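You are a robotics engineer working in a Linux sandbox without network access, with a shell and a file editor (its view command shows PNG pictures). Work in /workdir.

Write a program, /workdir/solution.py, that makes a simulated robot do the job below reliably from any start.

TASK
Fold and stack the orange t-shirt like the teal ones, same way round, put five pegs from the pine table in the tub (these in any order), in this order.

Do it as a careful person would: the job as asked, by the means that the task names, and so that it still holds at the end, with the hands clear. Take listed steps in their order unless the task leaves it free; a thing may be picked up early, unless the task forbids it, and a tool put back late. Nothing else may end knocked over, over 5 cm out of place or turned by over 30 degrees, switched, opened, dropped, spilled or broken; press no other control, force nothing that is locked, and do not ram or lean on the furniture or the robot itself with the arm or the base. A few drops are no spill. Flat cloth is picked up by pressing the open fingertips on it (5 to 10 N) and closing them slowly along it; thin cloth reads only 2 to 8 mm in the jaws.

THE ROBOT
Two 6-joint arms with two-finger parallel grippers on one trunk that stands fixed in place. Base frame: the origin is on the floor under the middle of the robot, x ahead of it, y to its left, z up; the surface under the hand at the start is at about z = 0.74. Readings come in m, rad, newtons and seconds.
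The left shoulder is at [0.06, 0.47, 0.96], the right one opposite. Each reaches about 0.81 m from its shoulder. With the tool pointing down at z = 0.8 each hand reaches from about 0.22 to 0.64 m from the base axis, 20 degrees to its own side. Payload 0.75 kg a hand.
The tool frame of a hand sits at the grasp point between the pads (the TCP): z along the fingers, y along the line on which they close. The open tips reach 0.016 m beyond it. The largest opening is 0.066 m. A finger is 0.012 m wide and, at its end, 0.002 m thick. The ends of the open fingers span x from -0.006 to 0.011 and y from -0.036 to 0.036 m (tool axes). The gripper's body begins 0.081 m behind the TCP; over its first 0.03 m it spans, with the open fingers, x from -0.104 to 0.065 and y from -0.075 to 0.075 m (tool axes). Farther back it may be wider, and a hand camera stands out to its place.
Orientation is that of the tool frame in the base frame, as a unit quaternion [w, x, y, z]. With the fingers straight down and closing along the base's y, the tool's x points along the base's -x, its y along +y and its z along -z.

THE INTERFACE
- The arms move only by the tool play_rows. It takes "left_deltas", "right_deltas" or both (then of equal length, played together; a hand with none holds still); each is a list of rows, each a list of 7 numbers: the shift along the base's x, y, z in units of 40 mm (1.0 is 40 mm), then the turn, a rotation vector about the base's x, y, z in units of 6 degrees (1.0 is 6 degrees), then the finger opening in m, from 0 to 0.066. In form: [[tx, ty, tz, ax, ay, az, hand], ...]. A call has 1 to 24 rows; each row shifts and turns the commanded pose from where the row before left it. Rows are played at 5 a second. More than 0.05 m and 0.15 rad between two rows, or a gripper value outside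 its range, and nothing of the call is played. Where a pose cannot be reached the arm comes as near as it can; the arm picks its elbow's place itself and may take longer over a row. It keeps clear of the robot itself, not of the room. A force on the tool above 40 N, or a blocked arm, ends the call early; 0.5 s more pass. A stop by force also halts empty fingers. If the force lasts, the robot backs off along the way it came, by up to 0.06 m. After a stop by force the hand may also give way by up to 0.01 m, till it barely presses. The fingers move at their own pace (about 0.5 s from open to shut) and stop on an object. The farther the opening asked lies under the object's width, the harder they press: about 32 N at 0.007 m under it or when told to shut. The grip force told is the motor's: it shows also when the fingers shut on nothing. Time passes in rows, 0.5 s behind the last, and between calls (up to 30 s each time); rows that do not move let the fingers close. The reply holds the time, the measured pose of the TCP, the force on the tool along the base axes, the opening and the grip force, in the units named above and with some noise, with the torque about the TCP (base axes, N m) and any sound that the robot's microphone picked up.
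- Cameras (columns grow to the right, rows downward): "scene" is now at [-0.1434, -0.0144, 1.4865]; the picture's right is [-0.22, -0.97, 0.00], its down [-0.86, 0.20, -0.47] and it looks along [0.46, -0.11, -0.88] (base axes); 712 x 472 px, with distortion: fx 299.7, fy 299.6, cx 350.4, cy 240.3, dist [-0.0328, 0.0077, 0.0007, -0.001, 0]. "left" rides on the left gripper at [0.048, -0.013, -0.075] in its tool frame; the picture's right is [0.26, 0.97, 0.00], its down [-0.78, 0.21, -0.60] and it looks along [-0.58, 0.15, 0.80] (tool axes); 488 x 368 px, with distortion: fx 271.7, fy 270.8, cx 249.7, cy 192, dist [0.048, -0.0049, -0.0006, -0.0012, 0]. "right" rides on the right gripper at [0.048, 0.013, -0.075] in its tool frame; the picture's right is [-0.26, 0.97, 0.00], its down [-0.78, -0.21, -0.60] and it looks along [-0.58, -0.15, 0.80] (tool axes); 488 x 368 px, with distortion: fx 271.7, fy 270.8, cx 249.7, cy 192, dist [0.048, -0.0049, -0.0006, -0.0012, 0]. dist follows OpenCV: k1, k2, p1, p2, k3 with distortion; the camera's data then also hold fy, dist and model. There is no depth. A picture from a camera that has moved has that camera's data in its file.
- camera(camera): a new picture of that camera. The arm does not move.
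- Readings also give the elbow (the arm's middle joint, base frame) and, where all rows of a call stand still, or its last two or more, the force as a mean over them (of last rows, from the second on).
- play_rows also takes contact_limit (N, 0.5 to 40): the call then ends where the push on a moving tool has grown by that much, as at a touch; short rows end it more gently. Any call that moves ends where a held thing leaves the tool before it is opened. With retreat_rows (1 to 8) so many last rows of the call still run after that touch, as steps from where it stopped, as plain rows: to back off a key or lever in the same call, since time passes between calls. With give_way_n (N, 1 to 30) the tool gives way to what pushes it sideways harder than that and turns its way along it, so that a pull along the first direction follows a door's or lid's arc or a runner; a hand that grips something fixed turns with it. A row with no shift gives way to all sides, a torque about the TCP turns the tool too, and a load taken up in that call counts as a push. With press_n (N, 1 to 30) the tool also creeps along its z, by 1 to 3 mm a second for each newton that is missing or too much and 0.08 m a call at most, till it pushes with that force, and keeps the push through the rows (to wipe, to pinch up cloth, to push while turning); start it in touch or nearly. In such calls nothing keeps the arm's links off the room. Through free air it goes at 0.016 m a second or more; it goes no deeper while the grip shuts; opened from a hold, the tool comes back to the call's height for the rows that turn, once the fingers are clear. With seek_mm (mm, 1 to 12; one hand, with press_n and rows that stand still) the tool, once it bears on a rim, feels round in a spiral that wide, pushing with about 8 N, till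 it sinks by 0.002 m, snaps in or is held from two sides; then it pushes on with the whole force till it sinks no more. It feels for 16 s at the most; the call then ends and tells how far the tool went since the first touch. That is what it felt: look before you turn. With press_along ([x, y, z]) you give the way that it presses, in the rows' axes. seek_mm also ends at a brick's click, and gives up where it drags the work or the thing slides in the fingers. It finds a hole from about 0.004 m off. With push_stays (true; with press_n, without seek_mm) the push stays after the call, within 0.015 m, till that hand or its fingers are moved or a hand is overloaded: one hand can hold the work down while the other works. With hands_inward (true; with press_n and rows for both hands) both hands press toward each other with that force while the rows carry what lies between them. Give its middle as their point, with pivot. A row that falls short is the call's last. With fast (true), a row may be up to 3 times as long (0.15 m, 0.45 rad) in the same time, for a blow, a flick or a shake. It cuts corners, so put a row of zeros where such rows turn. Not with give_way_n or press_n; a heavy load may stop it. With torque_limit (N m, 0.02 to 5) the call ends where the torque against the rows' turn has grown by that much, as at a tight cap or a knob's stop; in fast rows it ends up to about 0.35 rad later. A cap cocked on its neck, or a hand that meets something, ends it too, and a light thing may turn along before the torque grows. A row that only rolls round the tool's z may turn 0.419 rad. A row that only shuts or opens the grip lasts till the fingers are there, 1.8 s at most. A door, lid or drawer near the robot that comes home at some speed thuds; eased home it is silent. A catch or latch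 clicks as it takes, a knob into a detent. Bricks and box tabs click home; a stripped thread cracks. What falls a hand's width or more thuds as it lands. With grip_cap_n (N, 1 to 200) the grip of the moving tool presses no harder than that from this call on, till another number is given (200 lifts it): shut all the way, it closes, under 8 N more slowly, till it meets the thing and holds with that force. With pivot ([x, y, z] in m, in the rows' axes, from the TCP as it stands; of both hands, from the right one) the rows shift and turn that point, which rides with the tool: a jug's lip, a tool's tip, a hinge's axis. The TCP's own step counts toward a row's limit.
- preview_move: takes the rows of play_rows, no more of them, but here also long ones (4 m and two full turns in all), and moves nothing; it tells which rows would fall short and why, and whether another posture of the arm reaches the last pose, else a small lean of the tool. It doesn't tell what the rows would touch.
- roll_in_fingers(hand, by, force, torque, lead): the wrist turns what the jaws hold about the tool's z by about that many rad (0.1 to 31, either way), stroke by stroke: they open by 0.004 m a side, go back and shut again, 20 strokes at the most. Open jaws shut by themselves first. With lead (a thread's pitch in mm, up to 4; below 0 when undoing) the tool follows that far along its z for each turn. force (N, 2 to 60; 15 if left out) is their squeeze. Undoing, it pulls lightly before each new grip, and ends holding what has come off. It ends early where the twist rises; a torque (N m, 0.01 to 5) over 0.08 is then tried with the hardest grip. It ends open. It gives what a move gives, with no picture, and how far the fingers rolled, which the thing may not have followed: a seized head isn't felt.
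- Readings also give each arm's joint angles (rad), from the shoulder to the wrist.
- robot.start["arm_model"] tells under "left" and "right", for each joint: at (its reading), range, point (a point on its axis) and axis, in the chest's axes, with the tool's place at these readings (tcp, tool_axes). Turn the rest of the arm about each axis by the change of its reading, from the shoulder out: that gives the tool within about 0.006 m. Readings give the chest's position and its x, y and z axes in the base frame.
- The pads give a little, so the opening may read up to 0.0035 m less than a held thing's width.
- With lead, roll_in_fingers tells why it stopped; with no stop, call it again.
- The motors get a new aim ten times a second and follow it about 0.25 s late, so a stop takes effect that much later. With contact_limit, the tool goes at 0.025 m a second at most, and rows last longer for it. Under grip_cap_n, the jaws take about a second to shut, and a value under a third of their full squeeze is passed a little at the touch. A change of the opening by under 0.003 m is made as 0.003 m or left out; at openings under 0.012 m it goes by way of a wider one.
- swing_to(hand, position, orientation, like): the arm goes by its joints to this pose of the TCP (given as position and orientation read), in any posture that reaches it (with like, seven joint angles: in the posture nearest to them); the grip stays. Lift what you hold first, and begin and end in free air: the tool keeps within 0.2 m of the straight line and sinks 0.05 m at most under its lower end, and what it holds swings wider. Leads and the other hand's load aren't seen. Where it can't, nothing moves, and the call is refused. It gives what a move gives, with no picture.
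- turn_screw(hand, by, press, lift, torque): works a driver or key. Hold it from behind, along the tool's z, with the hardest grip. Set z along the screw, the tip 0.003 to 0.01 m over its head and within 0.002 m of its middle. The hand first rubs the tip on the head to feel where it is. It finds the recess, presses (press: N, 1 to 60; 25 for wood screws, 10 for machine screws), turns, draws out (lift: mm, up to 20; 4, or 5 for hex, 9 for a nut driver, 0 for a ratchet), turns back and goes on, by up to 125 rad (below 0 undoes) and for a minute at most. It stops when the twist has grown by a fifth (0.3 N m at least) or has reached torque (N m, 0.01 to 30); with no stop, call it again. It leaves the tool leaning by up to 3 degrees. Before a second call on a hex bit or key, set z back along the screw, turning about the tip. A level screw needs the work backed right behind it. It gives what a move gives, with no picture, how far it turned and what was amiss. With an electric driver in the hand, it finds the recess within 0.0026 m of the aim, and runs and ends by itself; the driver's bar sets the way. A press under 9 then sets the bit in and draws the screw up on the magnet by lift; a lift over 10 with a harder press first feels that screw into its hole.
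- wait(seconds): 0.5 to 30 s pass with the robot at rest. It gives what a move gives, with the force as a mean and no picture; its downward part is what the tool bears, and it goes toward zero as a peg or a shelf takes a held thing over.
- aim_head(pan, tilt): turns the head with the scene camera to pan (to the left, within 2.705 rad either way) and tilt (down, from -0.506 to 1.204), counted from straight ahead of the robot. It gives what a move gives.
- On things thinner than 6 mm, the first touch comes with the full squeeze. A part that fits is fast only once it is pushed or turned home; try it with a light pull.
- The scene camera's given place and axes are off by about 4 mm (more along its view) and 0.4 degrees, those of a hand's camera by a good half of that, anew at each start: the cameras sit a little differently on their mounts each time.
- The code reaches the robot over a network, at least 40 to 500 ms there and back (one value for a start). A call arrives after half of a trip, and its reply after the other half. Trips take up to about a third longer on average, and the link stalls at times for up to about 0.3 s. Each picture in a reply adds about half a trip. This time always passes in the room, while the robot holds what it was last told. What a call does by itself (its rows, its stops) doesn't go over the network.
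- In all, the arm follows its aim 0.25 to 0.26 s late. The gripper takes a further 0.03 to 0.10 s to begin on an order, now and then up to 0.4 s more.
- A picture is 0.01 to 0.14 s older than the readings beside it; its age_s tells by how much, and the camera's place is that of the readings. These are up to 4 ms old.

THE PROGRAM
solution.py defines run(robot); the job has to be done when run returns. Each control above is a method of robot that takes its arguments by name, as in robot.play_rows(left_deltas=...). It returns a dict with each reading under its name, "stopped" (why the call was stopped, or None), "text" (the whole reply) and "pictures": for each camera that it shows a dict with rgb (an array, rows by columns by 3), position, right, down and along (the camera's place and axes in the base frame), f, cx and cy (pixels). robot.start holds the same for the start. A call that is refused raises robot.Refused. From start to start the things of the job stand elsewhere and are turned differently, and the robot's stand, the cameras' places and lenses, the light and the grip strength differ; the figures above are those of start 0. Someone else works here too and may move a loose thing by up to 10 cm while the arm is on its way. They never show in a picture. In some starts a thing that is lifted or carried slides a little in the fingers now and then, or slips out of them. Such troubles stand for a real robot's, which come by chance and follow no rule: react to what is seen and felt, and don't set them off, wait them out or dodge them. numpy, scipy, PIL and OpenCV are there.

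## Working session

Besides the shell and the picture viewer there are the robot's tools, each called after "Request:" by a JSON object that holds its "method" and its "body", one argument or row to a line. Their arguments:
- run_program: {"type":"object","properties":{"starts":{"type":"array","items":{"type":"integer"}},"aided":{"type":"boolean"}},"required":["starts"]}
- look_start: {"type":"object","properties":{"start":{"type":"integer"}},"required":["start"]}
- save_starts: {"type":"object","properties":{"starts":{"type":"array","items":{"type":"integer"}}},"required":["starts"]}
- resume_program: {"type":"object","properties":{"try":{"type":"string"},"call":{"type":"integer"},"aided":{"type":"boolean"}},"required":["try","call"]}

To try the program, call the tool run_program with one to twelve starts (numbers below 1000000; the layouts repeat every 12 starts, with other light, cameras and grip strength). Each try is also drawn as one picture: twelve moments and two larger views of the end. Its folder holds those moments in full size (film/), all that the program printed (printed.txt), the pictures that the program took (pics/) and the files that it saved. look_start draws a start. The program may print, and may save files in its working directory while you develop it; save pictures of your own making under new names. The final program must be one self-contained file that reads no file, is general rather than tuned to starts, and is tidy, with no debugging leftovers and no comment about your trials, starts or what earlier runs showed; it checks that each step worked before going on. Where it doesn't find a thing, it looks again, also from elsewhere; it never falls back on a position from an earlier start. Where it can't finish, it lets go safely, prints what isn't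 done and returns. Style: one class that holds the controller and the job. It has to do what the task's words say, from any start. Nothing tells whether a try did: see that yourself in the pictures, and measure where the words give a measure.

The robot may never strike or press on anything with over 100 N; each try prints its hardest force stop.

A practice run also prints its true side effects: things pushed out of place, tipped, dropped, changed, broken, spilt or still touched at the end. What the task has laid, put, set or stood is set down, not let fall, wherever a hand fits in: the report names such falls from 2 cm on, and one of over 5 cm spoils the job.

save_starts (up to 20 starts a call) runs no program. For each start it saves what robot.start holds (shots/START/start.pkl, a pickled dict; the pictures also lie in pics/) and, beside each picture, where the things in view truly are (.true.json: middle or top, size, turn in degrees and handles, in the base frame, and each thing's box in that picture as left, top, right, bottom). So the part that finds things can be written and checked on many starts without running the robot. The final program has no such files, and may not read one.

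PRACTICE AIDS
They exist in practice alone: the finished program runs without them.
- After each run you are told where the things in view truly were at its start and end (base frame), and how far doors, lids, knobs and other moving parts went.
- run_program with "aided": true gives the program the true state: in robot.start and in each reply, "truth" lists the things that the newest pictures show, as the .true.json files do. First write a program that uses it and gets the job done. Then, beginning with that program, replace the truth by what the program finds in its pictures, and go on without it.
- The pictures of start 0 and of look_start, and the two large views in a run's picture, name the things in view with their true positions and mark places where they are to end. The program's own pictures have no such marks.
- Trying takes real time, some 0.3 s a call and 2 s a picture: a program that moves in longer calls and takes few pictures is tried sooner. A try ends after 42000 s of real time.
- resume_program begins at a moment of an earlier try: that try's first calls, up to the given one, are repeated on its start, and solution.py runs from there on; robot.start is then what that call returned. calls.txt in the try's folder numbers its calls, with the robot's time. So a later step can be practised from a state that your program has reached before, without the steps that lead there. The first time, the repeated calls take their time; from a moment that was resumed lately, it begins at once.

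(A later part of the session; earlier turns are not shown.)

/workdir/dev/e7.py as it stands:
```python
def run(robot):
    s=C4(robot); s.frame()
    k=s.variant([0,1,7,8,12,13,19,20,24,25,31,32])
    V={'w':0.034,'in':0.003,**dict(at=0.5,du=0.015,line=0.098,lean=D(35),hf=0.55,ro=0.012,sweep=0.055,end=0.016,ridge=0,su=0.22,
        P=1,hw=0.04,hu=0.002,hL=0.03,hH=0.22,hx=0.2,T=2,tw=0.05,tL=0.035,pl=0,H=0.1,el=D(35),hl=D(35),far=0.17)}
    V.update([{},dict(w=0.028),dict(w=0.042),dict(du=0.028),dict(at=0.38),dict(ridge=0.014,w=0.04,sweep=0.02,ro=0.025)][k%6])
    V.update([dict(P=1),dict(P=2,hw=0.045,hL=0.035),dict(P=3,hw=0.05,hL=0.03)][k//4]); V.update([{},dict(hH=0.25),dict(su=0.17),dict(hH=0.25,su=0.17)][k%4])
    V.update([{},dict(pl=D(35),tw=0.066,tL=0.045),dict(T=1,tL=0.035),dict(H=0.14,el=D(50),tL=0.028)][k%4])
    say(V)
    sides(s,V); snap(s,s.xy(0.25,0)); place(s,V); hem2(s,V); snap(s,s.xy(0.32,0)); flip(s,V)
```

View /workdir/runs/012_start0/film.png

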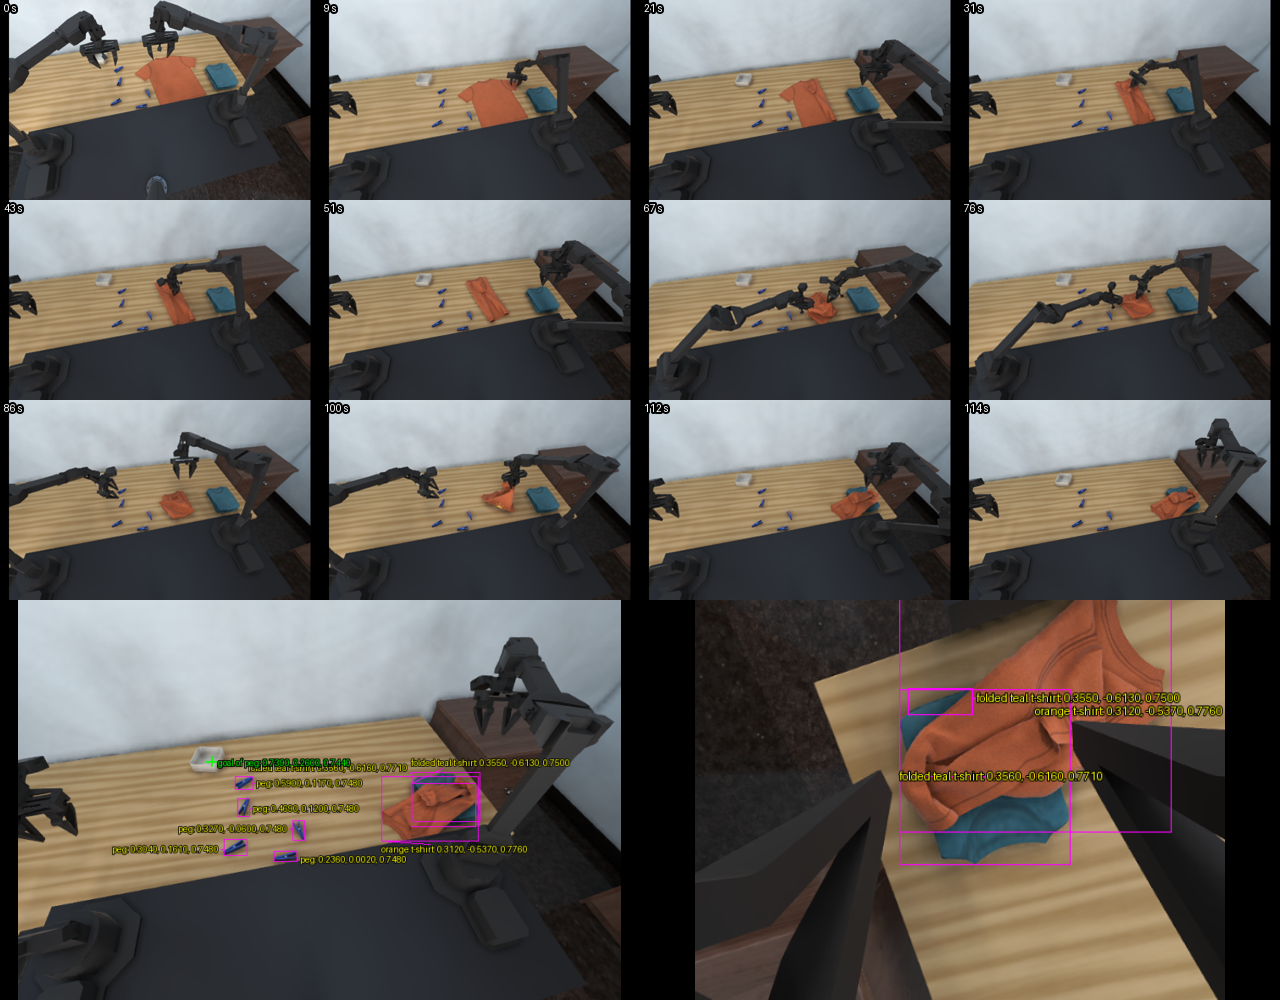

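```bash
cd /workdir && S=0,1,2,3,4,5,7,8,9,10,11,12; python3 snaps.py pics/a.png 012 $S 0 0.75 0.52 0.3 0.0013 6; python3 snaps.py pics/b.png 012 $S 1 0.755 0.34 0.32 0.001 4; for s in 0 1 2 3 4 5 7 8 9 10 11 12; do head -1 runs/012_start$s/log.txt; grep -E "SHIRT (strip|slid|packet)|!!|left the tool|PEEK.*None" runs/012_start$s/log.txt | cut -c1-190; grep -E "^(turn_onto)" runs/012_start$s/log.txt | awk '{printf "%s ", $(NF-1)} END {print ""}'; done
```

```text
0 {'how': 0.26, 'path': 'brush', 'tanchor': 1}
   SHIRT strip own (0.028,-0.041,0.006) (0.030,0.063,0.008) (0.370,-0.046,0.018) (0.393,-0.005,0.017) neck (0.444,-0.002,0.002) top 0.044 mid (0.250,-0.006,0.009)
   SHIRT slid own (0.031,-0.044,0.006) (0.028,0.060,0.008) (0.365,-0.047,0.017) (0.389,-0.009,0.019) neck (0.445,-0.009,0.002) top 0.042 mid (0.249,-0.007,0.008)
   !! left hand out of reach, approached as far as the arm can: row 4 (row 4: joint 2 at its end (1 is at the shoulder); short by 0.006 m and 0.0 rad)
   !! left hand out of reach, approached as far as the arm can: row 1 (row 1: joint 2 at its end (1 is at the shoulder); short by 0.003 m and 0.0 rad)
   PEEK #43 left orange None
   PEEK #44 right orange None
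   SHIRT packet own (0.388,-0.014,0.028) (0.403,0.072,0.008) (0.380,-0.068,0.011) (0.400,-0.014,0.016) neck (0.451,-0.014,0.002) top 0.059 mid (0.328,-0.011,0.014)
o=5.0 o=4.8 o=4.6 o=4.6 o=4.6 
1 {'anchor': 0, 'how': 'two', 'path': 'low', 'tanchor': 1}
   SHIRT strip own (0.021,-0.038,0.007) (0.031,0.055,0.017) (0.380,-0.011,0.028) (0.375,0.023,0.013) neck (0.431,-0.005,0.002) top 0.043 mid (0.238,0.008,0.010)
   SHIRT slid own (0.019,-0.033,0.006) (0.030,0.056,0.016) (0.379,-0.009,0.022) (0.376,0.025,0.013) neck (0.431,-0.005,0.002) top 0.046 mid (0.237,0.006,0.009)
   !! left hand out of reach, approached as far as the arm can: row 3 (row 3: joint 2 at its end (1 is at the shoulder); short by 0.006 m and 0.0 rad)
   PEEK #49 left orange None
   PEEK #50 right orange None
   SHIRT packet own (0.364,0.043,0.026) (0.360,0.039,0.012) (0.382,-0.018,0.016) (0.376,0.012,0.011) neck (0.432,-0.013,0.002) top 0.066 mid (0.322,0.005,0.016)
o=6.1 o=5.0 o=4.9 o=4.9 o=4.9 
2 {'end': (0.016, 0.034), 'path': 'land', 'tanchor': 1}
   SHIRT slid own (0.031,-0.069,0.007) (0.032,0.170,0.002) (0.356,0.252,0.002) (0.372,0.046,0.013) neck (0.453,0.003,0.002) top 0.024 mid (0.254,0.029,0.004)
   SHIRT strip own (0.027,-0.058,0.007) (0.048,0.066,0.006) (0.384,-0.039,0.014) (0.373,0.034,0.017) neck (0.449,0.008,0.002) top 0.042 mid (0.255,0.002,0.008)
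   SHIRT packet own (0.414,-0.050,0.024) (0.366,0.066,0.017) (0.392,-0.047,0.008) (0.379,0.031,0.015) neck (0.455,0.001,0.002) top 0.045 mid (0.331,0.002,0.014)
o=7.5 o=7.1 o=6.5 o=6.5 o=6.5 
3 {'lean': np.float64(0.8377580409572782), 'end': (0.018, 0.026), 'path': 'brush', 'tanchor': 0, 'scoop': np.float64(0.05235987755982989)}
   SHIRT slid own (0.036,-0.078,0.006) (0.016,0.159,0.002) (0.360,0.251,0.002) (0.365,0.050,0.014) neck (0.442,0.003,0.002) top 0.024 mid (0.247,0.029,0.004)
   SHIRT strip own (0.030,-0.066,0.006) (0.034,0.074,0.014) (0.387,-0.000,0.015) (0.361,0.030,0.016) neck (0.444,0.010,0.002) top 0.039 mid (0.250,0.002,0.009)
   PEEK #43 left orange None
   PEEK #44 right orange None
   SHIRT packet own (0.399,-0.022,0.027) (0.385,0.064,0.029) (0.394,-0.011,0.009) (0.370,0.020,0.015) neck (0.451,-0.001,0.002) top 0.054 mid (0.328,0.002,0.014)
   !! right hand out of reach, approached as far as the arm can: row 9 (row 9: joint 5 at its end (1 is at the shoulder); short by 0.019 m and 0.0 rad)
   !! right hand out of reach, approached as far as the arm can: row 6 (row 6: joint 5 at its end (1 is at the shoulder); short by 0.015 m and 0.035 rad)
o=4.0 o=6.6 o=4.6 o=4.3 o=4.3 o=4.3 
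4 {'path': 'low', 'tanchor': 0, 'scoop': np.float64(0.05235987755982989)}
   SHIRT slid own (0.024,-0.001,0.007) (0.019,0.174,0.002) (0.343,0.258,0.002) (0.368,0.045,0.015) neck (0.439,0.008,0.002) top 0.021 mid (0.241,0.034,0.004)
   SHIRT strip own (0.020,-0.013,0.008) (0.011,0.077,0.007) (0.337,-0.005,0.045) (0.372,0.057,0.007) neck (0.438,0.026,0.002) top 0.045 mid (0.242,0.009,0.007)
   !! left hand out of reach, approached as far as the arm can: row 2 (row 2: the arm would meet the robot's body; short by 0.011 m and 0.0 rad)
   !! left hand out of reach, approached as far as the arm can: row 1 (row 1: the arm would meet the robot's body; short by 0.01 m and 0.0 rad)
   !! left hand out of reach, approached as far as the arm can: row 1 (row 1: the arm would meet the robot's body; short by 0.006 m and 0.0 rad)
   !! left hand out of reach, approached as far as the arm can: row 1 (row 1: the arm would meet the robot's body; short by 0.007 m and 0.0 rad)
   !! left hand out of reach, approached as far as the arm can: row 1 (row 1: the arm would meet the robot's body; short by 0.006 m and 0.0 rad)
   !! left hand out of reach, approached as far as the arm can: row 1 (row 1: the arm would meet the robot's body; short by 0.006 m and 0.0 rad)
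   PEEK #56 left orange None
   SHIRT packet own (0.414,-0.007,0.004) (0.406,0.100,0.015) (0.354,-0.030,0.022) (0.376,0.032,0.006) neck (0.441,-0.001,0.002) top 0.049 mid (0.327,-0.003,0.013)
o=4.2 o=4.2 o=4.2 o=4.2 o=4.2 
5 {'anchor': 0, 'path': 'land', 'tanchor': 0, 'scoop': np.float64(0.05235987755982989)}
   SHIRT strip own (0.057,-0.144,0.002) (0.014,0.074,0.006) (0.364,-0.000,0.025) (0.373,0.036,0.013) neck (0.435,0.008,0.002) top 0.038 mid (0.240,0.002,0.008)
   SHIRT slid own (0.055,-0.141,0.002) (0.011,0.073,0.006) (0.363,-0.014,0.015) (0.371,0.035,0.013) neck (0.434,0.010,0.002) top 0.031 mid (0.238,0.001,0.007)
   PEEK #43 left orange None
   SHIRT packet own (0.349,-0.010,0.049) (0.377,0.125,0.002) (0.379,-0.021,0.009) (0.385,0.028,0.012) neck (0.446,0.004,0.002) top 0.052 mid (0.322,0.006,0.013)
o=4.8 o=4.8 o=4.8 o=4.8 o=4.8 
7 {'end': (0.016, 0.034), 'how': 'two', 'hanchor': 0, 'path': 'brush', 'tanchor': 1}
   SHIRT strip own (0.038,-0.049,0.006) (0.042,0.066,0.009) (0.382,-0.041,0.020) (0.392,0.031,0.011) neck (0.453,0.004,0.002) top 0.038 mid (0.258,0.001,0.008)
   !! right hand out of reach, approached as far as the arm can: row 8 (row 8: joint 5 at its end (1 is at the shoulder); short by 0.005 m and 0.0 rad)
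   SHIRT slid own (0.034,-0.049,0.006) (0.040,0.067,0.007) (0.381,-0.042,0.019) (0.391,0.032,0.012) neck (0.453,0.004,0.002) top 0.033 mid (0.257,-0.000,0.008)
   SHIRT packet own (0.391,-0.048,0.026) (0.364,0.058,0.020) (0.389,-0.054,0.009) (0.401,0.024,0.011) neck (0.462,-0.006,0.002) top 0.043 mid (0.332,-0.003,0.013)
o=7.4 o=7.0 o=6.8 o=6.8 o=6.8 
8 {'lean': np.float64(0.8377580409572782), 'end': (0.018, 0.026), 'how': 'pre', 'hanchor': 0, 'path': 'low', 'tanchor': 1}
   SHIRT slid own (0.004,-0.157,0.002) (-0.003,0.168,0.002) (0.344,0.254,0.001) (0.306,-0.239,0.002) neck (0.421,0.002,0.002) top 0.024 mid (0.224,0.010,0.003)
   SHIRT strip own (-0.003,-0.108,0.002) (0.027,0.087,0.005) (0.363,0.013,0.039) (0.331,-0.003,0.018) neck (0.431,0.016,0.002) top 0.043 mid (0.236,0.018,0.008)
   SHIRT slid own (0.001,-0.107,0.002) (0.024,0.087,0.005) (0.366,0.025,0.041) (0.321,0.014,0.029) neck (0.429,0.010,0.002) top 0.041 mid (0.234,0.022,0.008)
   PEEK #51 right orange None
   SHIRT packet own (0.431,-0.096,0.013) (0.377,0.087,0.010) (0.382,0.009,0.022) (0.334,-0.009,0.016) neck (0.436,0.006,0.002) top 0.036 mid (0.322,0.012,0.011)
o=4.6 o=4.6 o=4.6 o=4.5 o=4.6 
9 {'hanchor': 0, 'path': 'land', 'tanchor': 1}
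   SHIRT slid own (0.043,-0.052,0.005) (0.037,0.170,0.002) (0.358,0.256,0.002) (0.387,0.035,0.015) neck (0.455,0.006,0.002) top 0.027 mid (0.259,0.030,0.005)
   SHIRT strip own (0.048,-0.068,0.005) (0.031,0.071,0.007) (0.310,0.063,0.021) (0.395,0.035,0.017) neck (0.459,0.019,0.002) top 0.044 mid (0.262,0.003,0.008)
   SHIRT slid own (0.051,-0.066,0.005) (0.034,0.071,0.007) (0.310,0.063,0.021) (0.396,0.036,0.017) neck (0.459,0.021,0.002) top 0.043 mid (0.264,0.002,0.008)
   PEEK #49 left orange None
   SHIRT packet own (0.416,-0.058,0.023) (0.411,0.085,0.020) (0.313,0.056,0.023) (0.394,0.019,0.014) neck (0.455,0.002,0.002) top 0.049 mid (0.335,-0.006,0.013)
o=3.9 o=3.6 o=3.6 o=0.0 o=0.0 o=0.0 o=0.0 
10 {'anchor': 0, 'hanchor': 0, 'path': 'brush', 'tanchor': 0, 'scoop': np.float64(0.05235987755982989)}
   SHIRT slid own (0.015,-0.072,0.006) (0.007,0.167,0.002) (0.356,0.248,0.002) (0.360,0.031,0.012) neck (0.432,-0.007,0.002) top 0.024 mid (0.236,0.026,0.004)
   SHIRT strip own (0.024,-0.055,0.007) (0.032,0.043,0.005) (0.382,-0.016,0.024) (0.372,0.037,0.010) neck (0.443,0.008,0.002) top 0.045 mid (0.249,0.004,0.009)
   SHIRT packet own (0.404,-0.046,0.025) (0.370,0.047,0.012) (0.397,-0.036,0.010) (0.378,0.025,0.008) neck (0.449,0.000,0.002) top 0.051 mid (0.329,-0.006,0.013)
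o=5.3 o=3.5 o=3.4 o=3.4 o=3.4 
11 {'end': (0.016, 0.034), 'how': 'pre', 'hanchor': 0, 'path': 'low', 'tanchor': 0, 'scoop': np.float64(0.05235987755982989)}
   SHIRT slid own (0.011,-0.169,0.002) (0.006,0.163,0.002) (0.353,0.248,0.002) (0.348,-0.253,0.002) neck (0.434,0.000,0.002) top 0.007 mid (0.235,-0.002,0.002)
   SHIRT strip own (0.021,-0.068,0.007) (0.034,0.067,0.006) (0.384,-0.019,0.018) (0.368,0.020,0.019) neck (0.443,-0.000,0.002) top 0.036 mid (0.248,0.001,0.008)
   SHIRT slid own (0.021,-0.069,0.006) (0.034,0.065,0.005) (0.379,-0.024,0.018) (0.366,0.016,0.020) neck (0.441,-0.009,0.002) top 0.035 mid (0.246,-0.001,0.008)
   PEEK #50 left orange None
   PEEK #51 right orange None
   SHIRT packet own (0.416,-0.006,0.023) (0.362,0.100,0.010) (0.397,-0.022,0.009) (0.377,0.019,0.019) neck (0.453,-0.000,0.002) top 0.053 mid (0.327,0.005,0.013)
   PEEK #63 right orange None

12 {'lean': np.float64(0.8377580409572782), 'end': (0.018, 0.026), 'how': 0.29, 'hanchor': 0, 'path': 'land', 'tanchor': 0, 'scoop': np.float64(0.05235987755982989)}
   SHIRT strip own (0.031,-0.054,0.006) (0.030,0.064,0.011) (0.381,-0.039,0.017) (0.385,0.009,0.018) neck (0.446,-0.003,0.002) top 0.030 mid (0.251,-0.006,0.008)
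   SHIRT slid own (0.031,-0.055,0.006) (0.030,0.062,0.011) (0.374,-0.043,0.016) (0.385,0.004,0.019) neck (0.444,-0.009,0.002) top 0.030 mid (0.250,-0.007,0.008)
   !! left hand out of reach, approached as far as the arm can: row 1 (row 1: joint 2 at its end (1 is at the shoulder); short by 0.006 m and 0.0 rad)
   !! left hand out of reach, approached as far as the arm can: row 1 (row 1: joint 2 at its end (1 is at the shoulder); short by 0.006 m and 0.0 rad)
   !! left hand out of reach, approached as far as the arm can: row 1 (row 1: joint 2 at its end (1 is at the shoulder); short by 0.007 m and 0.0 rad)
   PEEK #44 left orange None
   PEEK #45 right orange None
   SHIRT packet own (0.168,0.017,0.061) (0.285,0.103,0.010) (0.379,-0.050,0.016) (0.391,-0.001,0.019) neck (0.452,-0.010,0.002) top 0.084 mid (0.287,0.001,0.015)
o=5.9 o=3.7 o=3.7 o=3.7 o=3.7 
```

View /workdir/pics/a.png

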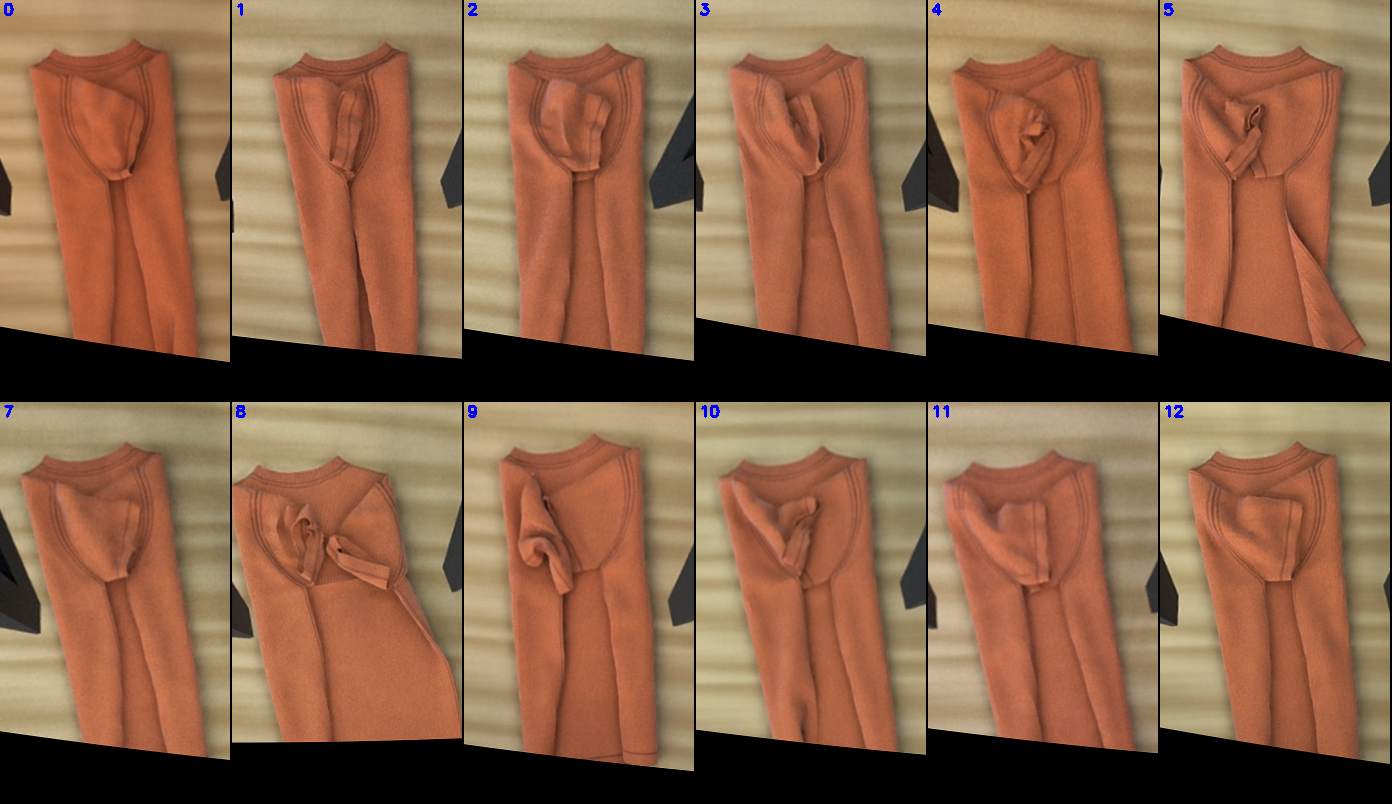

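View /workdir/pics/b.png

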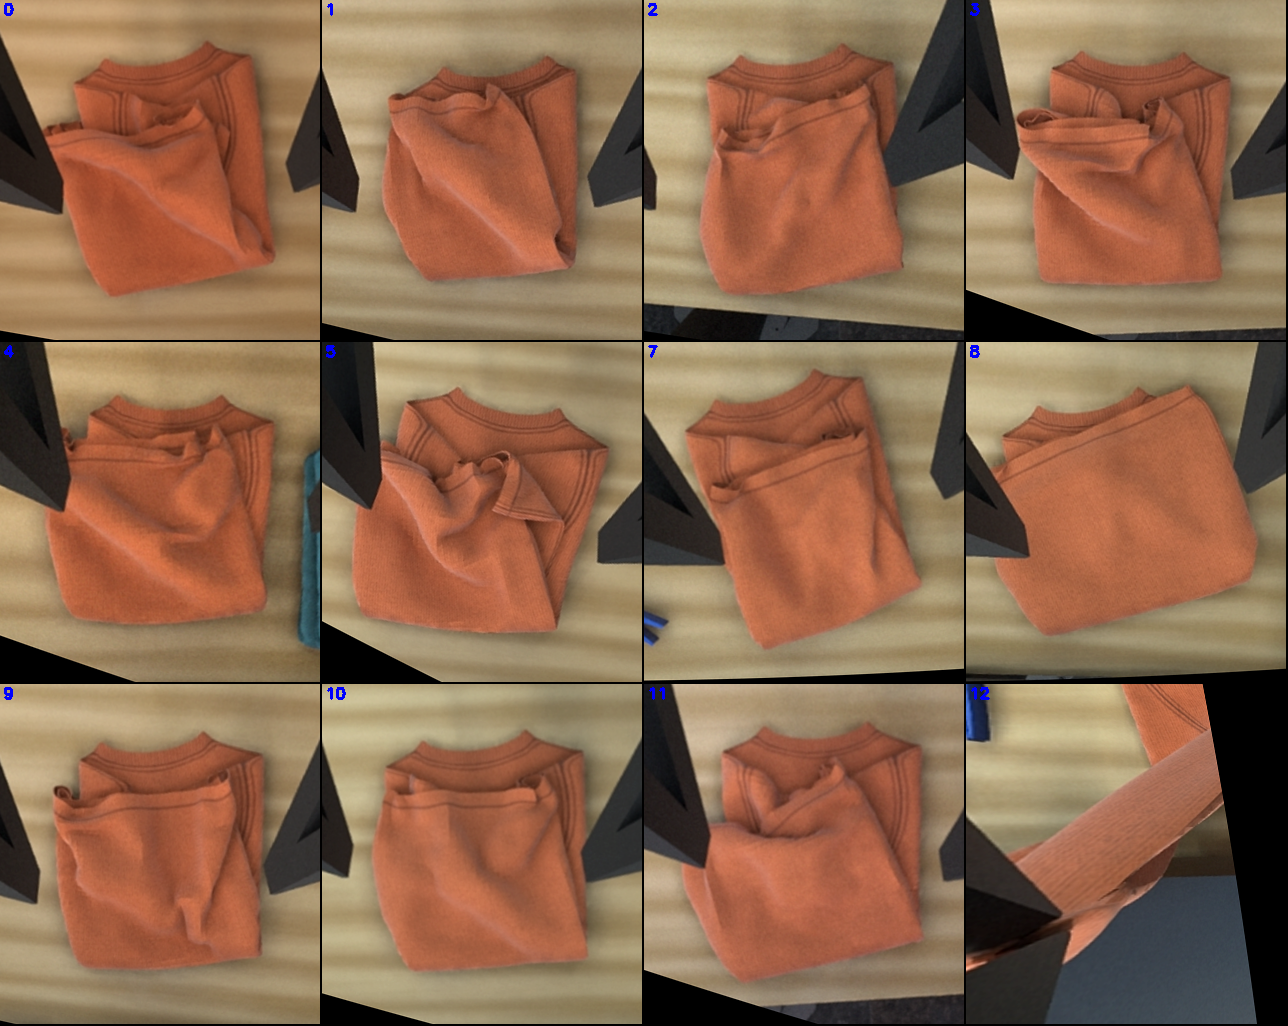

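```bash
cd /workdir && S=0,1,2,3,4,5,7,8,9,10,11,12; python3 snaps.py pics/a.png 012 $S -1 0.79 0.36 0.36 0.0014 6; ls runs | grep -E "^01[01]"; python3 snaps.py pics/b.png 011 $(ls runs | grep ^011 | sed 's/011_start//' | paste -sd,) -1 0.79 0.36 0.36 0.0014 6; for d in runs/011*; do head -1 $d/log.txt 2>/dev/null| cut -c1-200; done; ls dev
```

```text
010_start0
010_start1
010_start12
010_start13
010_start19
010_start20
010_start24
010_start25
010_start31
010_start32
010_start7
010_start8
011_start0
011_start1
011_start12
011_start13
011_start19
011_start20
011_start24
011_start25
011_start31
011_start32
011_start7
011_start8
{'w': 0.034, 'in': 0.003, 'at': 0.5, 'du': 0.015, 'line': 0.098, 'lean': np.float64(0.6108652381980153), 'hf': 0.55, 'ro': 0.012, 'sweep': 0.055, 'end': 0.016, 'ridge': 0, 'su': 0.22, 'P': 1, 'hw': 0.
{'w': 0.028, 'in': 0.003, 'at': 0.5, 'du': 0.015, 'line': 0.098, 'lean': np.float64(0.6108652381980153), 'hf': 0.55, 'ro': 0.012, 'sweep': 0.055, 'end': 0.016, 'ridge': 0, 'su': 0.22, 'P': 1, 'hw': 0.
{'w': 0.034, 'in': 0.003, 'at': 0.38, 'du': 0.015, 'line': 0.098, 'lean': np.float64(0.6108652381980153), 'hf': 0.55, 'ro': 0.012, 'sweep': 0.055, 'end': 0.016, 'ridge': 0, 'su': 0.22, 'P': 2, 'hw': 0
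{'w': 0.04, 'in': 0.003, 'at': 0.5, 'du': 0.015, 'line': 0.098, 'lean': np.float64(0.6108652381980153), 'hf': 0.55, 'ro': 0.025, 'sweep': 0.02, 'end': 0.016, 'ridge': 0.014, 'su': 0.22, 'P': 2, 'hw': 
{'w': 0.034, 'in': 0.003, 'at': 0.5, 'du': 0.015, 'line': 0.098, 'lean': np.float64(0.6108652381980153), 'hf': 0.55, 'ro': 0.012, 'sweep': 0.055, 'end': 0.016, 'ridge': 0, 'su': 0.17, 'P': 2, 'hw': 0.
{'w': 0.028, 'in': 0.003, 'at': 0.5, 'du': 0.015, 'line': 0.098, 'lean': np.float64(0.6108652381980153), 'hf': 0.55, 'ro': 0.012, 'sweep': 0.055, 'end': 0.016, 'ridge': 0, 'su': 0.17, 'P': 2, 'hw': 0.
{'w': 0.042, 'in': 0.003, 'at': 0.5, 'du': 0.015, 'line': 0.098, 'lean': np.float64(0.6108652381980153), 'hf': 0.55, 'ro': 0.012, 'sweep': 0.055, 'end': 0.016, 'ridge': 0, 'su': 0.22, 'P': 3, 'hw': 0.
{'w': 0.034, 'in': 0.003, 'at': 0.5, 'du': 0.028, 'line': 0.098, 'lean': np.float64(0.6108652381980153), 'hf': 0.55, 'ro': 0.012, 'sweep': 0.055, 'end': 0.016, 'ridge': 0, 'su': 0.22, 'P': 3, 'hw': 0.
{'w': 0.034, 'in': 0.003, 'at': 0.38, 'du': 0.015, 'line': 0.098, 'lean': np.float64(0.6108652381980153), 'hf': 0.55, 'ro': 0.012, 'sweep': 0.055, 'end': 0.016, 'ridge': 0, 'su': 0.17, 'P': 3, 'hw': 0
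{'w': 0.04, 'in': 0.003, 'at': 0.5, 'du': 0.015, 'line': 0.098, 'lean': np.float64(0.6108652381980153), 'hf': 0.55, 'ro': 0.025, 'sweep': 0.02, 'end': 0.016, 'ridge': 0.014, 'su': 0.17, 'P': 3, 'hw': 
{'w': 0.042, 'in': 0.003, 'at': 0.5, 'du': 0.015, 'line': 0.098, 'lean': np.float64(0.6108652381980153), 'hf': 0.55, 'ro': 0.012, 'sweep': 0.055, 'end': 0.016, 'ridge': 0, 'su': 0.17, 'P': 1, 'hw': 0.
{'w': 0.034, 'in': 0.003, 'at': 0.5, 'du': 0.028, 'line': 0.098, 'lean': np.float64(0.6108652381980153), 'hf': 0.55, 'ro': 0.012, 'sweep': 0.055, 'end': 0.016, 'ridge': 0, 'su': 0.17, 'P': 1, 'hw': 0.
b2.py
b3.py
b4.py
base.py
e1.py
e2.py
e3.py
e4.py
e5.py
e6.py
e7.py
starts.pkl
```

View /workdir/pics/a.png

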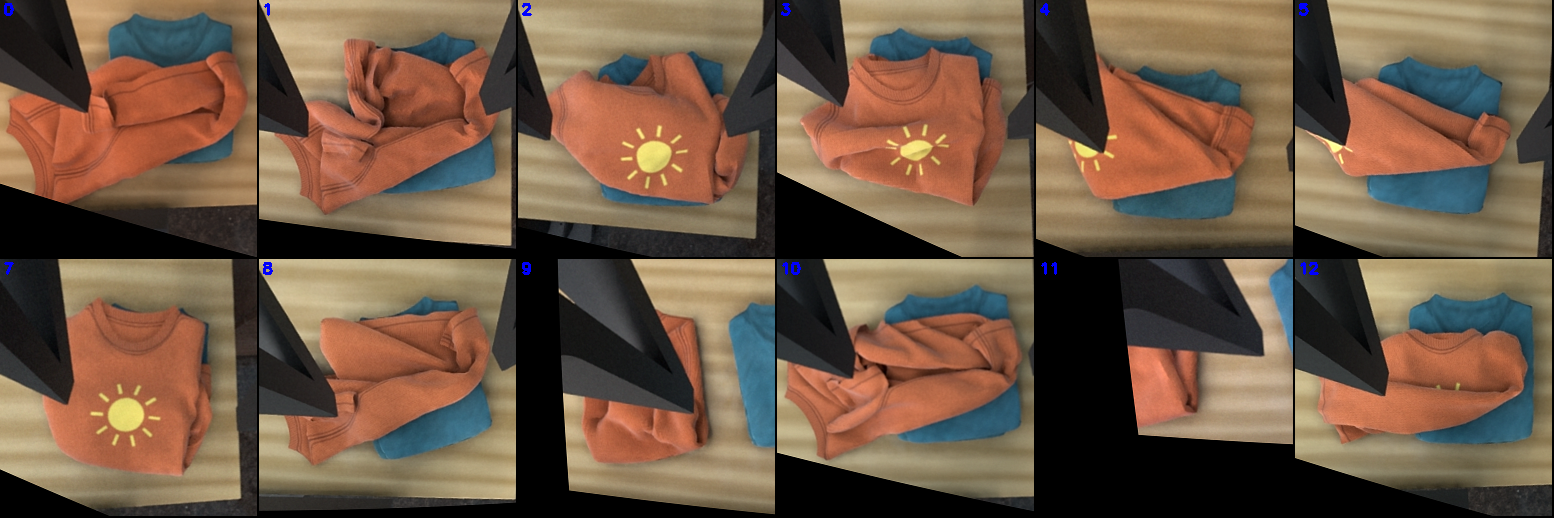

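View /workdir/pics/b.png

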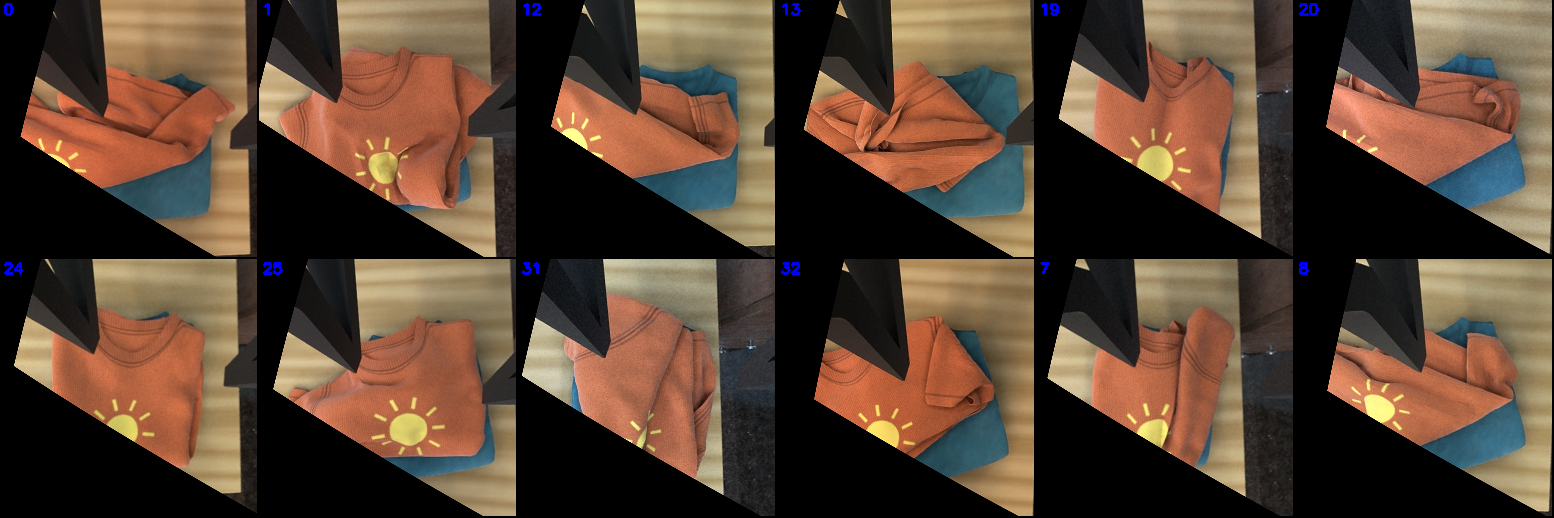

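```bash
cd /workdir && G=1.2 python3 mont.py pics/a.png l 3 012_start7:-3: 012_start2:-3: 012_start3:-3: ; grep -n "T *==\|V\['T'\]" dev/e7.py | head; sed -n '/def transfer/,/^def /p' dev/e7.py | head -70
```

```text
(no output)
```

View /workdir/pics/a.png

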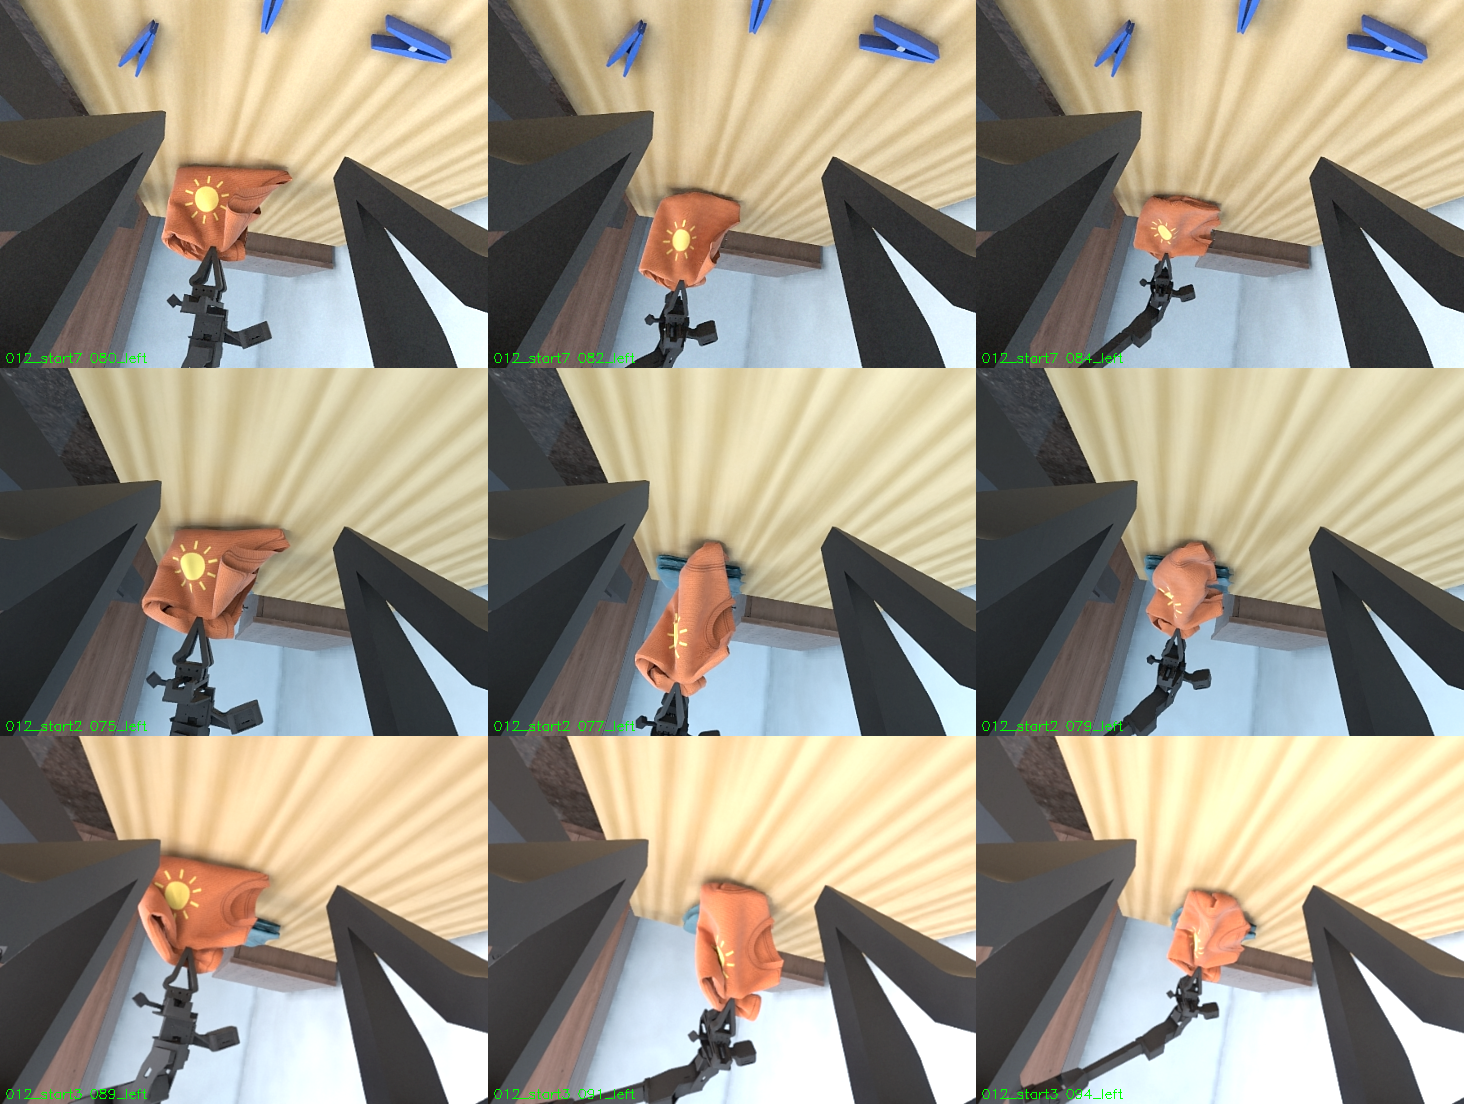

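```bash
cd /workdir && cat dev/e7.py | cut -c1-220; for d in runs/011*; do echo $d $(head -1 $d/log.txt | grep -o "'P'.*"); done
```

```text
def run(robot):
    s=C4(robot); s.frame()
    k=s.variant([0,1,7,8,12,13,19,20,24,25,31,32])
    V={'w':0.034,'in':0.003,**dict(at=0.5,du=0.015,line=0.098,lean=D(35),hf=0.55,ro=0.012,sweep=0.055,end=0.016,ridge=0,su=0.22,
        P=1,hw=0.04,hu=0.002,hL=0.03,hH=0.22,hx=0.2,T=2,tw=0.05,tL=0.035,pl=0,H=0.1,el=D(35),hl=D(35),far=0.17)}
    V.update([{},dict(w=0.028),dict(w=0.042),dict(du=0.028),dict(at=0.38),dict(ridge=0.014,w=0.04,sweep=0.02,ro=0.025)][k%6])
    V.update([dict(P=1),dict(P=2,hw=0.045,hL=0.035),dict(P=3,hw=0.05,hL=0.03)][k//4]); V.update([{},dict(hH=0.25),dict(su=0.17),dict(hH=0.25,su=0.17)][k%4])
    V.update([{},dict(pl=D(35),tw=0.066,tL=0.045),dict(T=1,tL=0.035),dict(H=0.14,el=D(50),tL=0.028)][k%4])
    say(V)
    sides(s,V); snap(s,s.xy(0.25,0)); place(s,V); hem2(s,V); snap(s,s.xy(0.32,0)); flip(s,V)
runs/011_start0 'P': 1, 'hw': 0.04, 'hu': 0.002, 'hL': 0.03, 'hH': 0.22, 'hx': 0.2, 'T': 2, 'tw': 0.05, 'tL': 0.035, 'pl': 0, 'H': 0.1, 'el': np.float64(0.6108652381980153), 'hl': np.float64(0.6108652381980153), 'far': 0.17}
runs/011_start1 'P': 1, 'hw': 0.04, 'hu': 0.002, 'hL': 0.03, 'hH': 0.25, 'hx': 0.2, 'T': 2, 'tw': 0.066, 'tL': 0.045, 'pl': np.float64(0.6108652381980153), 'H': 0.1, 'el': np.float64(0.6108652381980153), 'hl': np.float64(0.6108652381980153), 'far': 0.17}
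runs/011_start12 'P': 2, 'hw': 0.045, 'hu': 0.002, 'hL': 0.035, 'hH': 0.22, 'hx': 0.2, 'T': 2, 'tw': 0.05, 'tL': 0.035, 'pl': 0, 'H': 0.1, 'el': np.float64(0.6108652381980153), 'hl': np.float64(0.6108652381980153), 'far': 0.17}
runs/011_start13 'P': 2, 'hw': 0.045, 'hu': 0.002, 'hL': 0.035, 'hH': 0.25, 'hx': 0.2, 'T': 2, 'tw': 0.066, 'tL': 0.045, 'pl': np.float64(0.6108652381980153), 'H': 0.1, 'el': np.float64(0.6108652381980153), 'hl': np.float64(0.6108652381980153), 'far': 0.17}
runs/011_start19 'P': 2, 'hw': 0.045, 'hu': 0.002, 'hL': 0.035, 'hH': 0.22, 'hx': 0.2, 'T': 1, 'tw': 0.05, 'tL': 0.035, 'pl': 0, 'H': 0.1, 'el': np.float64(0.6108652381980153), 'hl': np.float64(0.6108652381980153), 'far': 0.17}
runs/011_start20 'P': 2, 'hw': 0.045, 'hu': 0.002, 'hL': 0.035, 'hH': 0.25, 'hx': 0.2, 'T': 2, 'tw': 0.05, 'tL': 0.028, 'pl': 0, 'H': 0.14, 'el': np.float64(0.8726646259971648), 'hl': np.float64(0.6108652381980153), 'far': 0.17}
runs/011_start24 'P': 3, 'hw': 0.05, 'hu': 0.002, 'hL': 0.03, 'hH': 0.22, 'hx': 0.2, 'T': 2, 'tw': 0.05, 'tL': 0.035, 'pl': 0, 'H': 0.1, 'el': np.float64(0.6108652381980153), 'hl': np.float64(0.6108652381980153), 'far': 0.17}
runs/011_start25 'P': 3, 'hw': 0.05, 'hu': 0.002, 'hL': 0.03, 'hH': 0.25, 'hx': 0.2, 'T': 2, 'tw': 0.066, 'tL': 0.045, 'pl': np.float64(0.6108652381980153), 'H': 0.1, 'el': np.float64(0.6108652381980153), 'hl': np.float64(0.6108652381980153), 'far': 0.17}
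runs/011_start31 'P': 3, 'hw': 0.05, 'hu': 0.002, 'hL': 0.03, 'hH': 0.22, 'hx': 0.2, 'T': 1, 'tw': 0.05, 'tL': 0.035, 'pl': 0, 'H': 0.1, 'el': np.float64(0.6108652381980153), 'hl': np.float64(0.6108652381980153), 'far': 0.17}
runs/011_start32 'P': 3, 'hw': 0.05, 'hu': 0.002, 'hL': 0.03, 'hH': 0.25, 'hx': 0.2, 'T': 2, 'tw': 0.05, 'tL': 0.028, 'pl': 0, 'H': 0.14, 'el': np.float64(0.8726646259971648), 'hl': np.float64(0.6108652381980153), 'far': 0.17}
runs/011_start7 'P': 1, 'hw': 0.04, 'hu': 0.002, 'hL': 0.03, 'hH': 0.22, 'hx': 0.2, 'T': 1, 'tw': 0.05, 'tL': 0.035, 'pl': 0, 'H': 0.1, 'el': np.float64(0.6108652381980153), 'hl': np.float64(0.6108652381980153), 'far': 0.17}
runs/011_start8 'P': 1, 'hw': 0.04, 'hu': 0.002, 'hL': 0.03, 'hH': 0.25, 'hx': 0.2, 'T': 2, 'tw': 0.05, 'tL': 0.028, 'pl': 0, 'H': 0.14, 'el': np.float64(0.8726646259971648), 'hl': np.float64(0.6108652381980153), 'far': 0.17}
```

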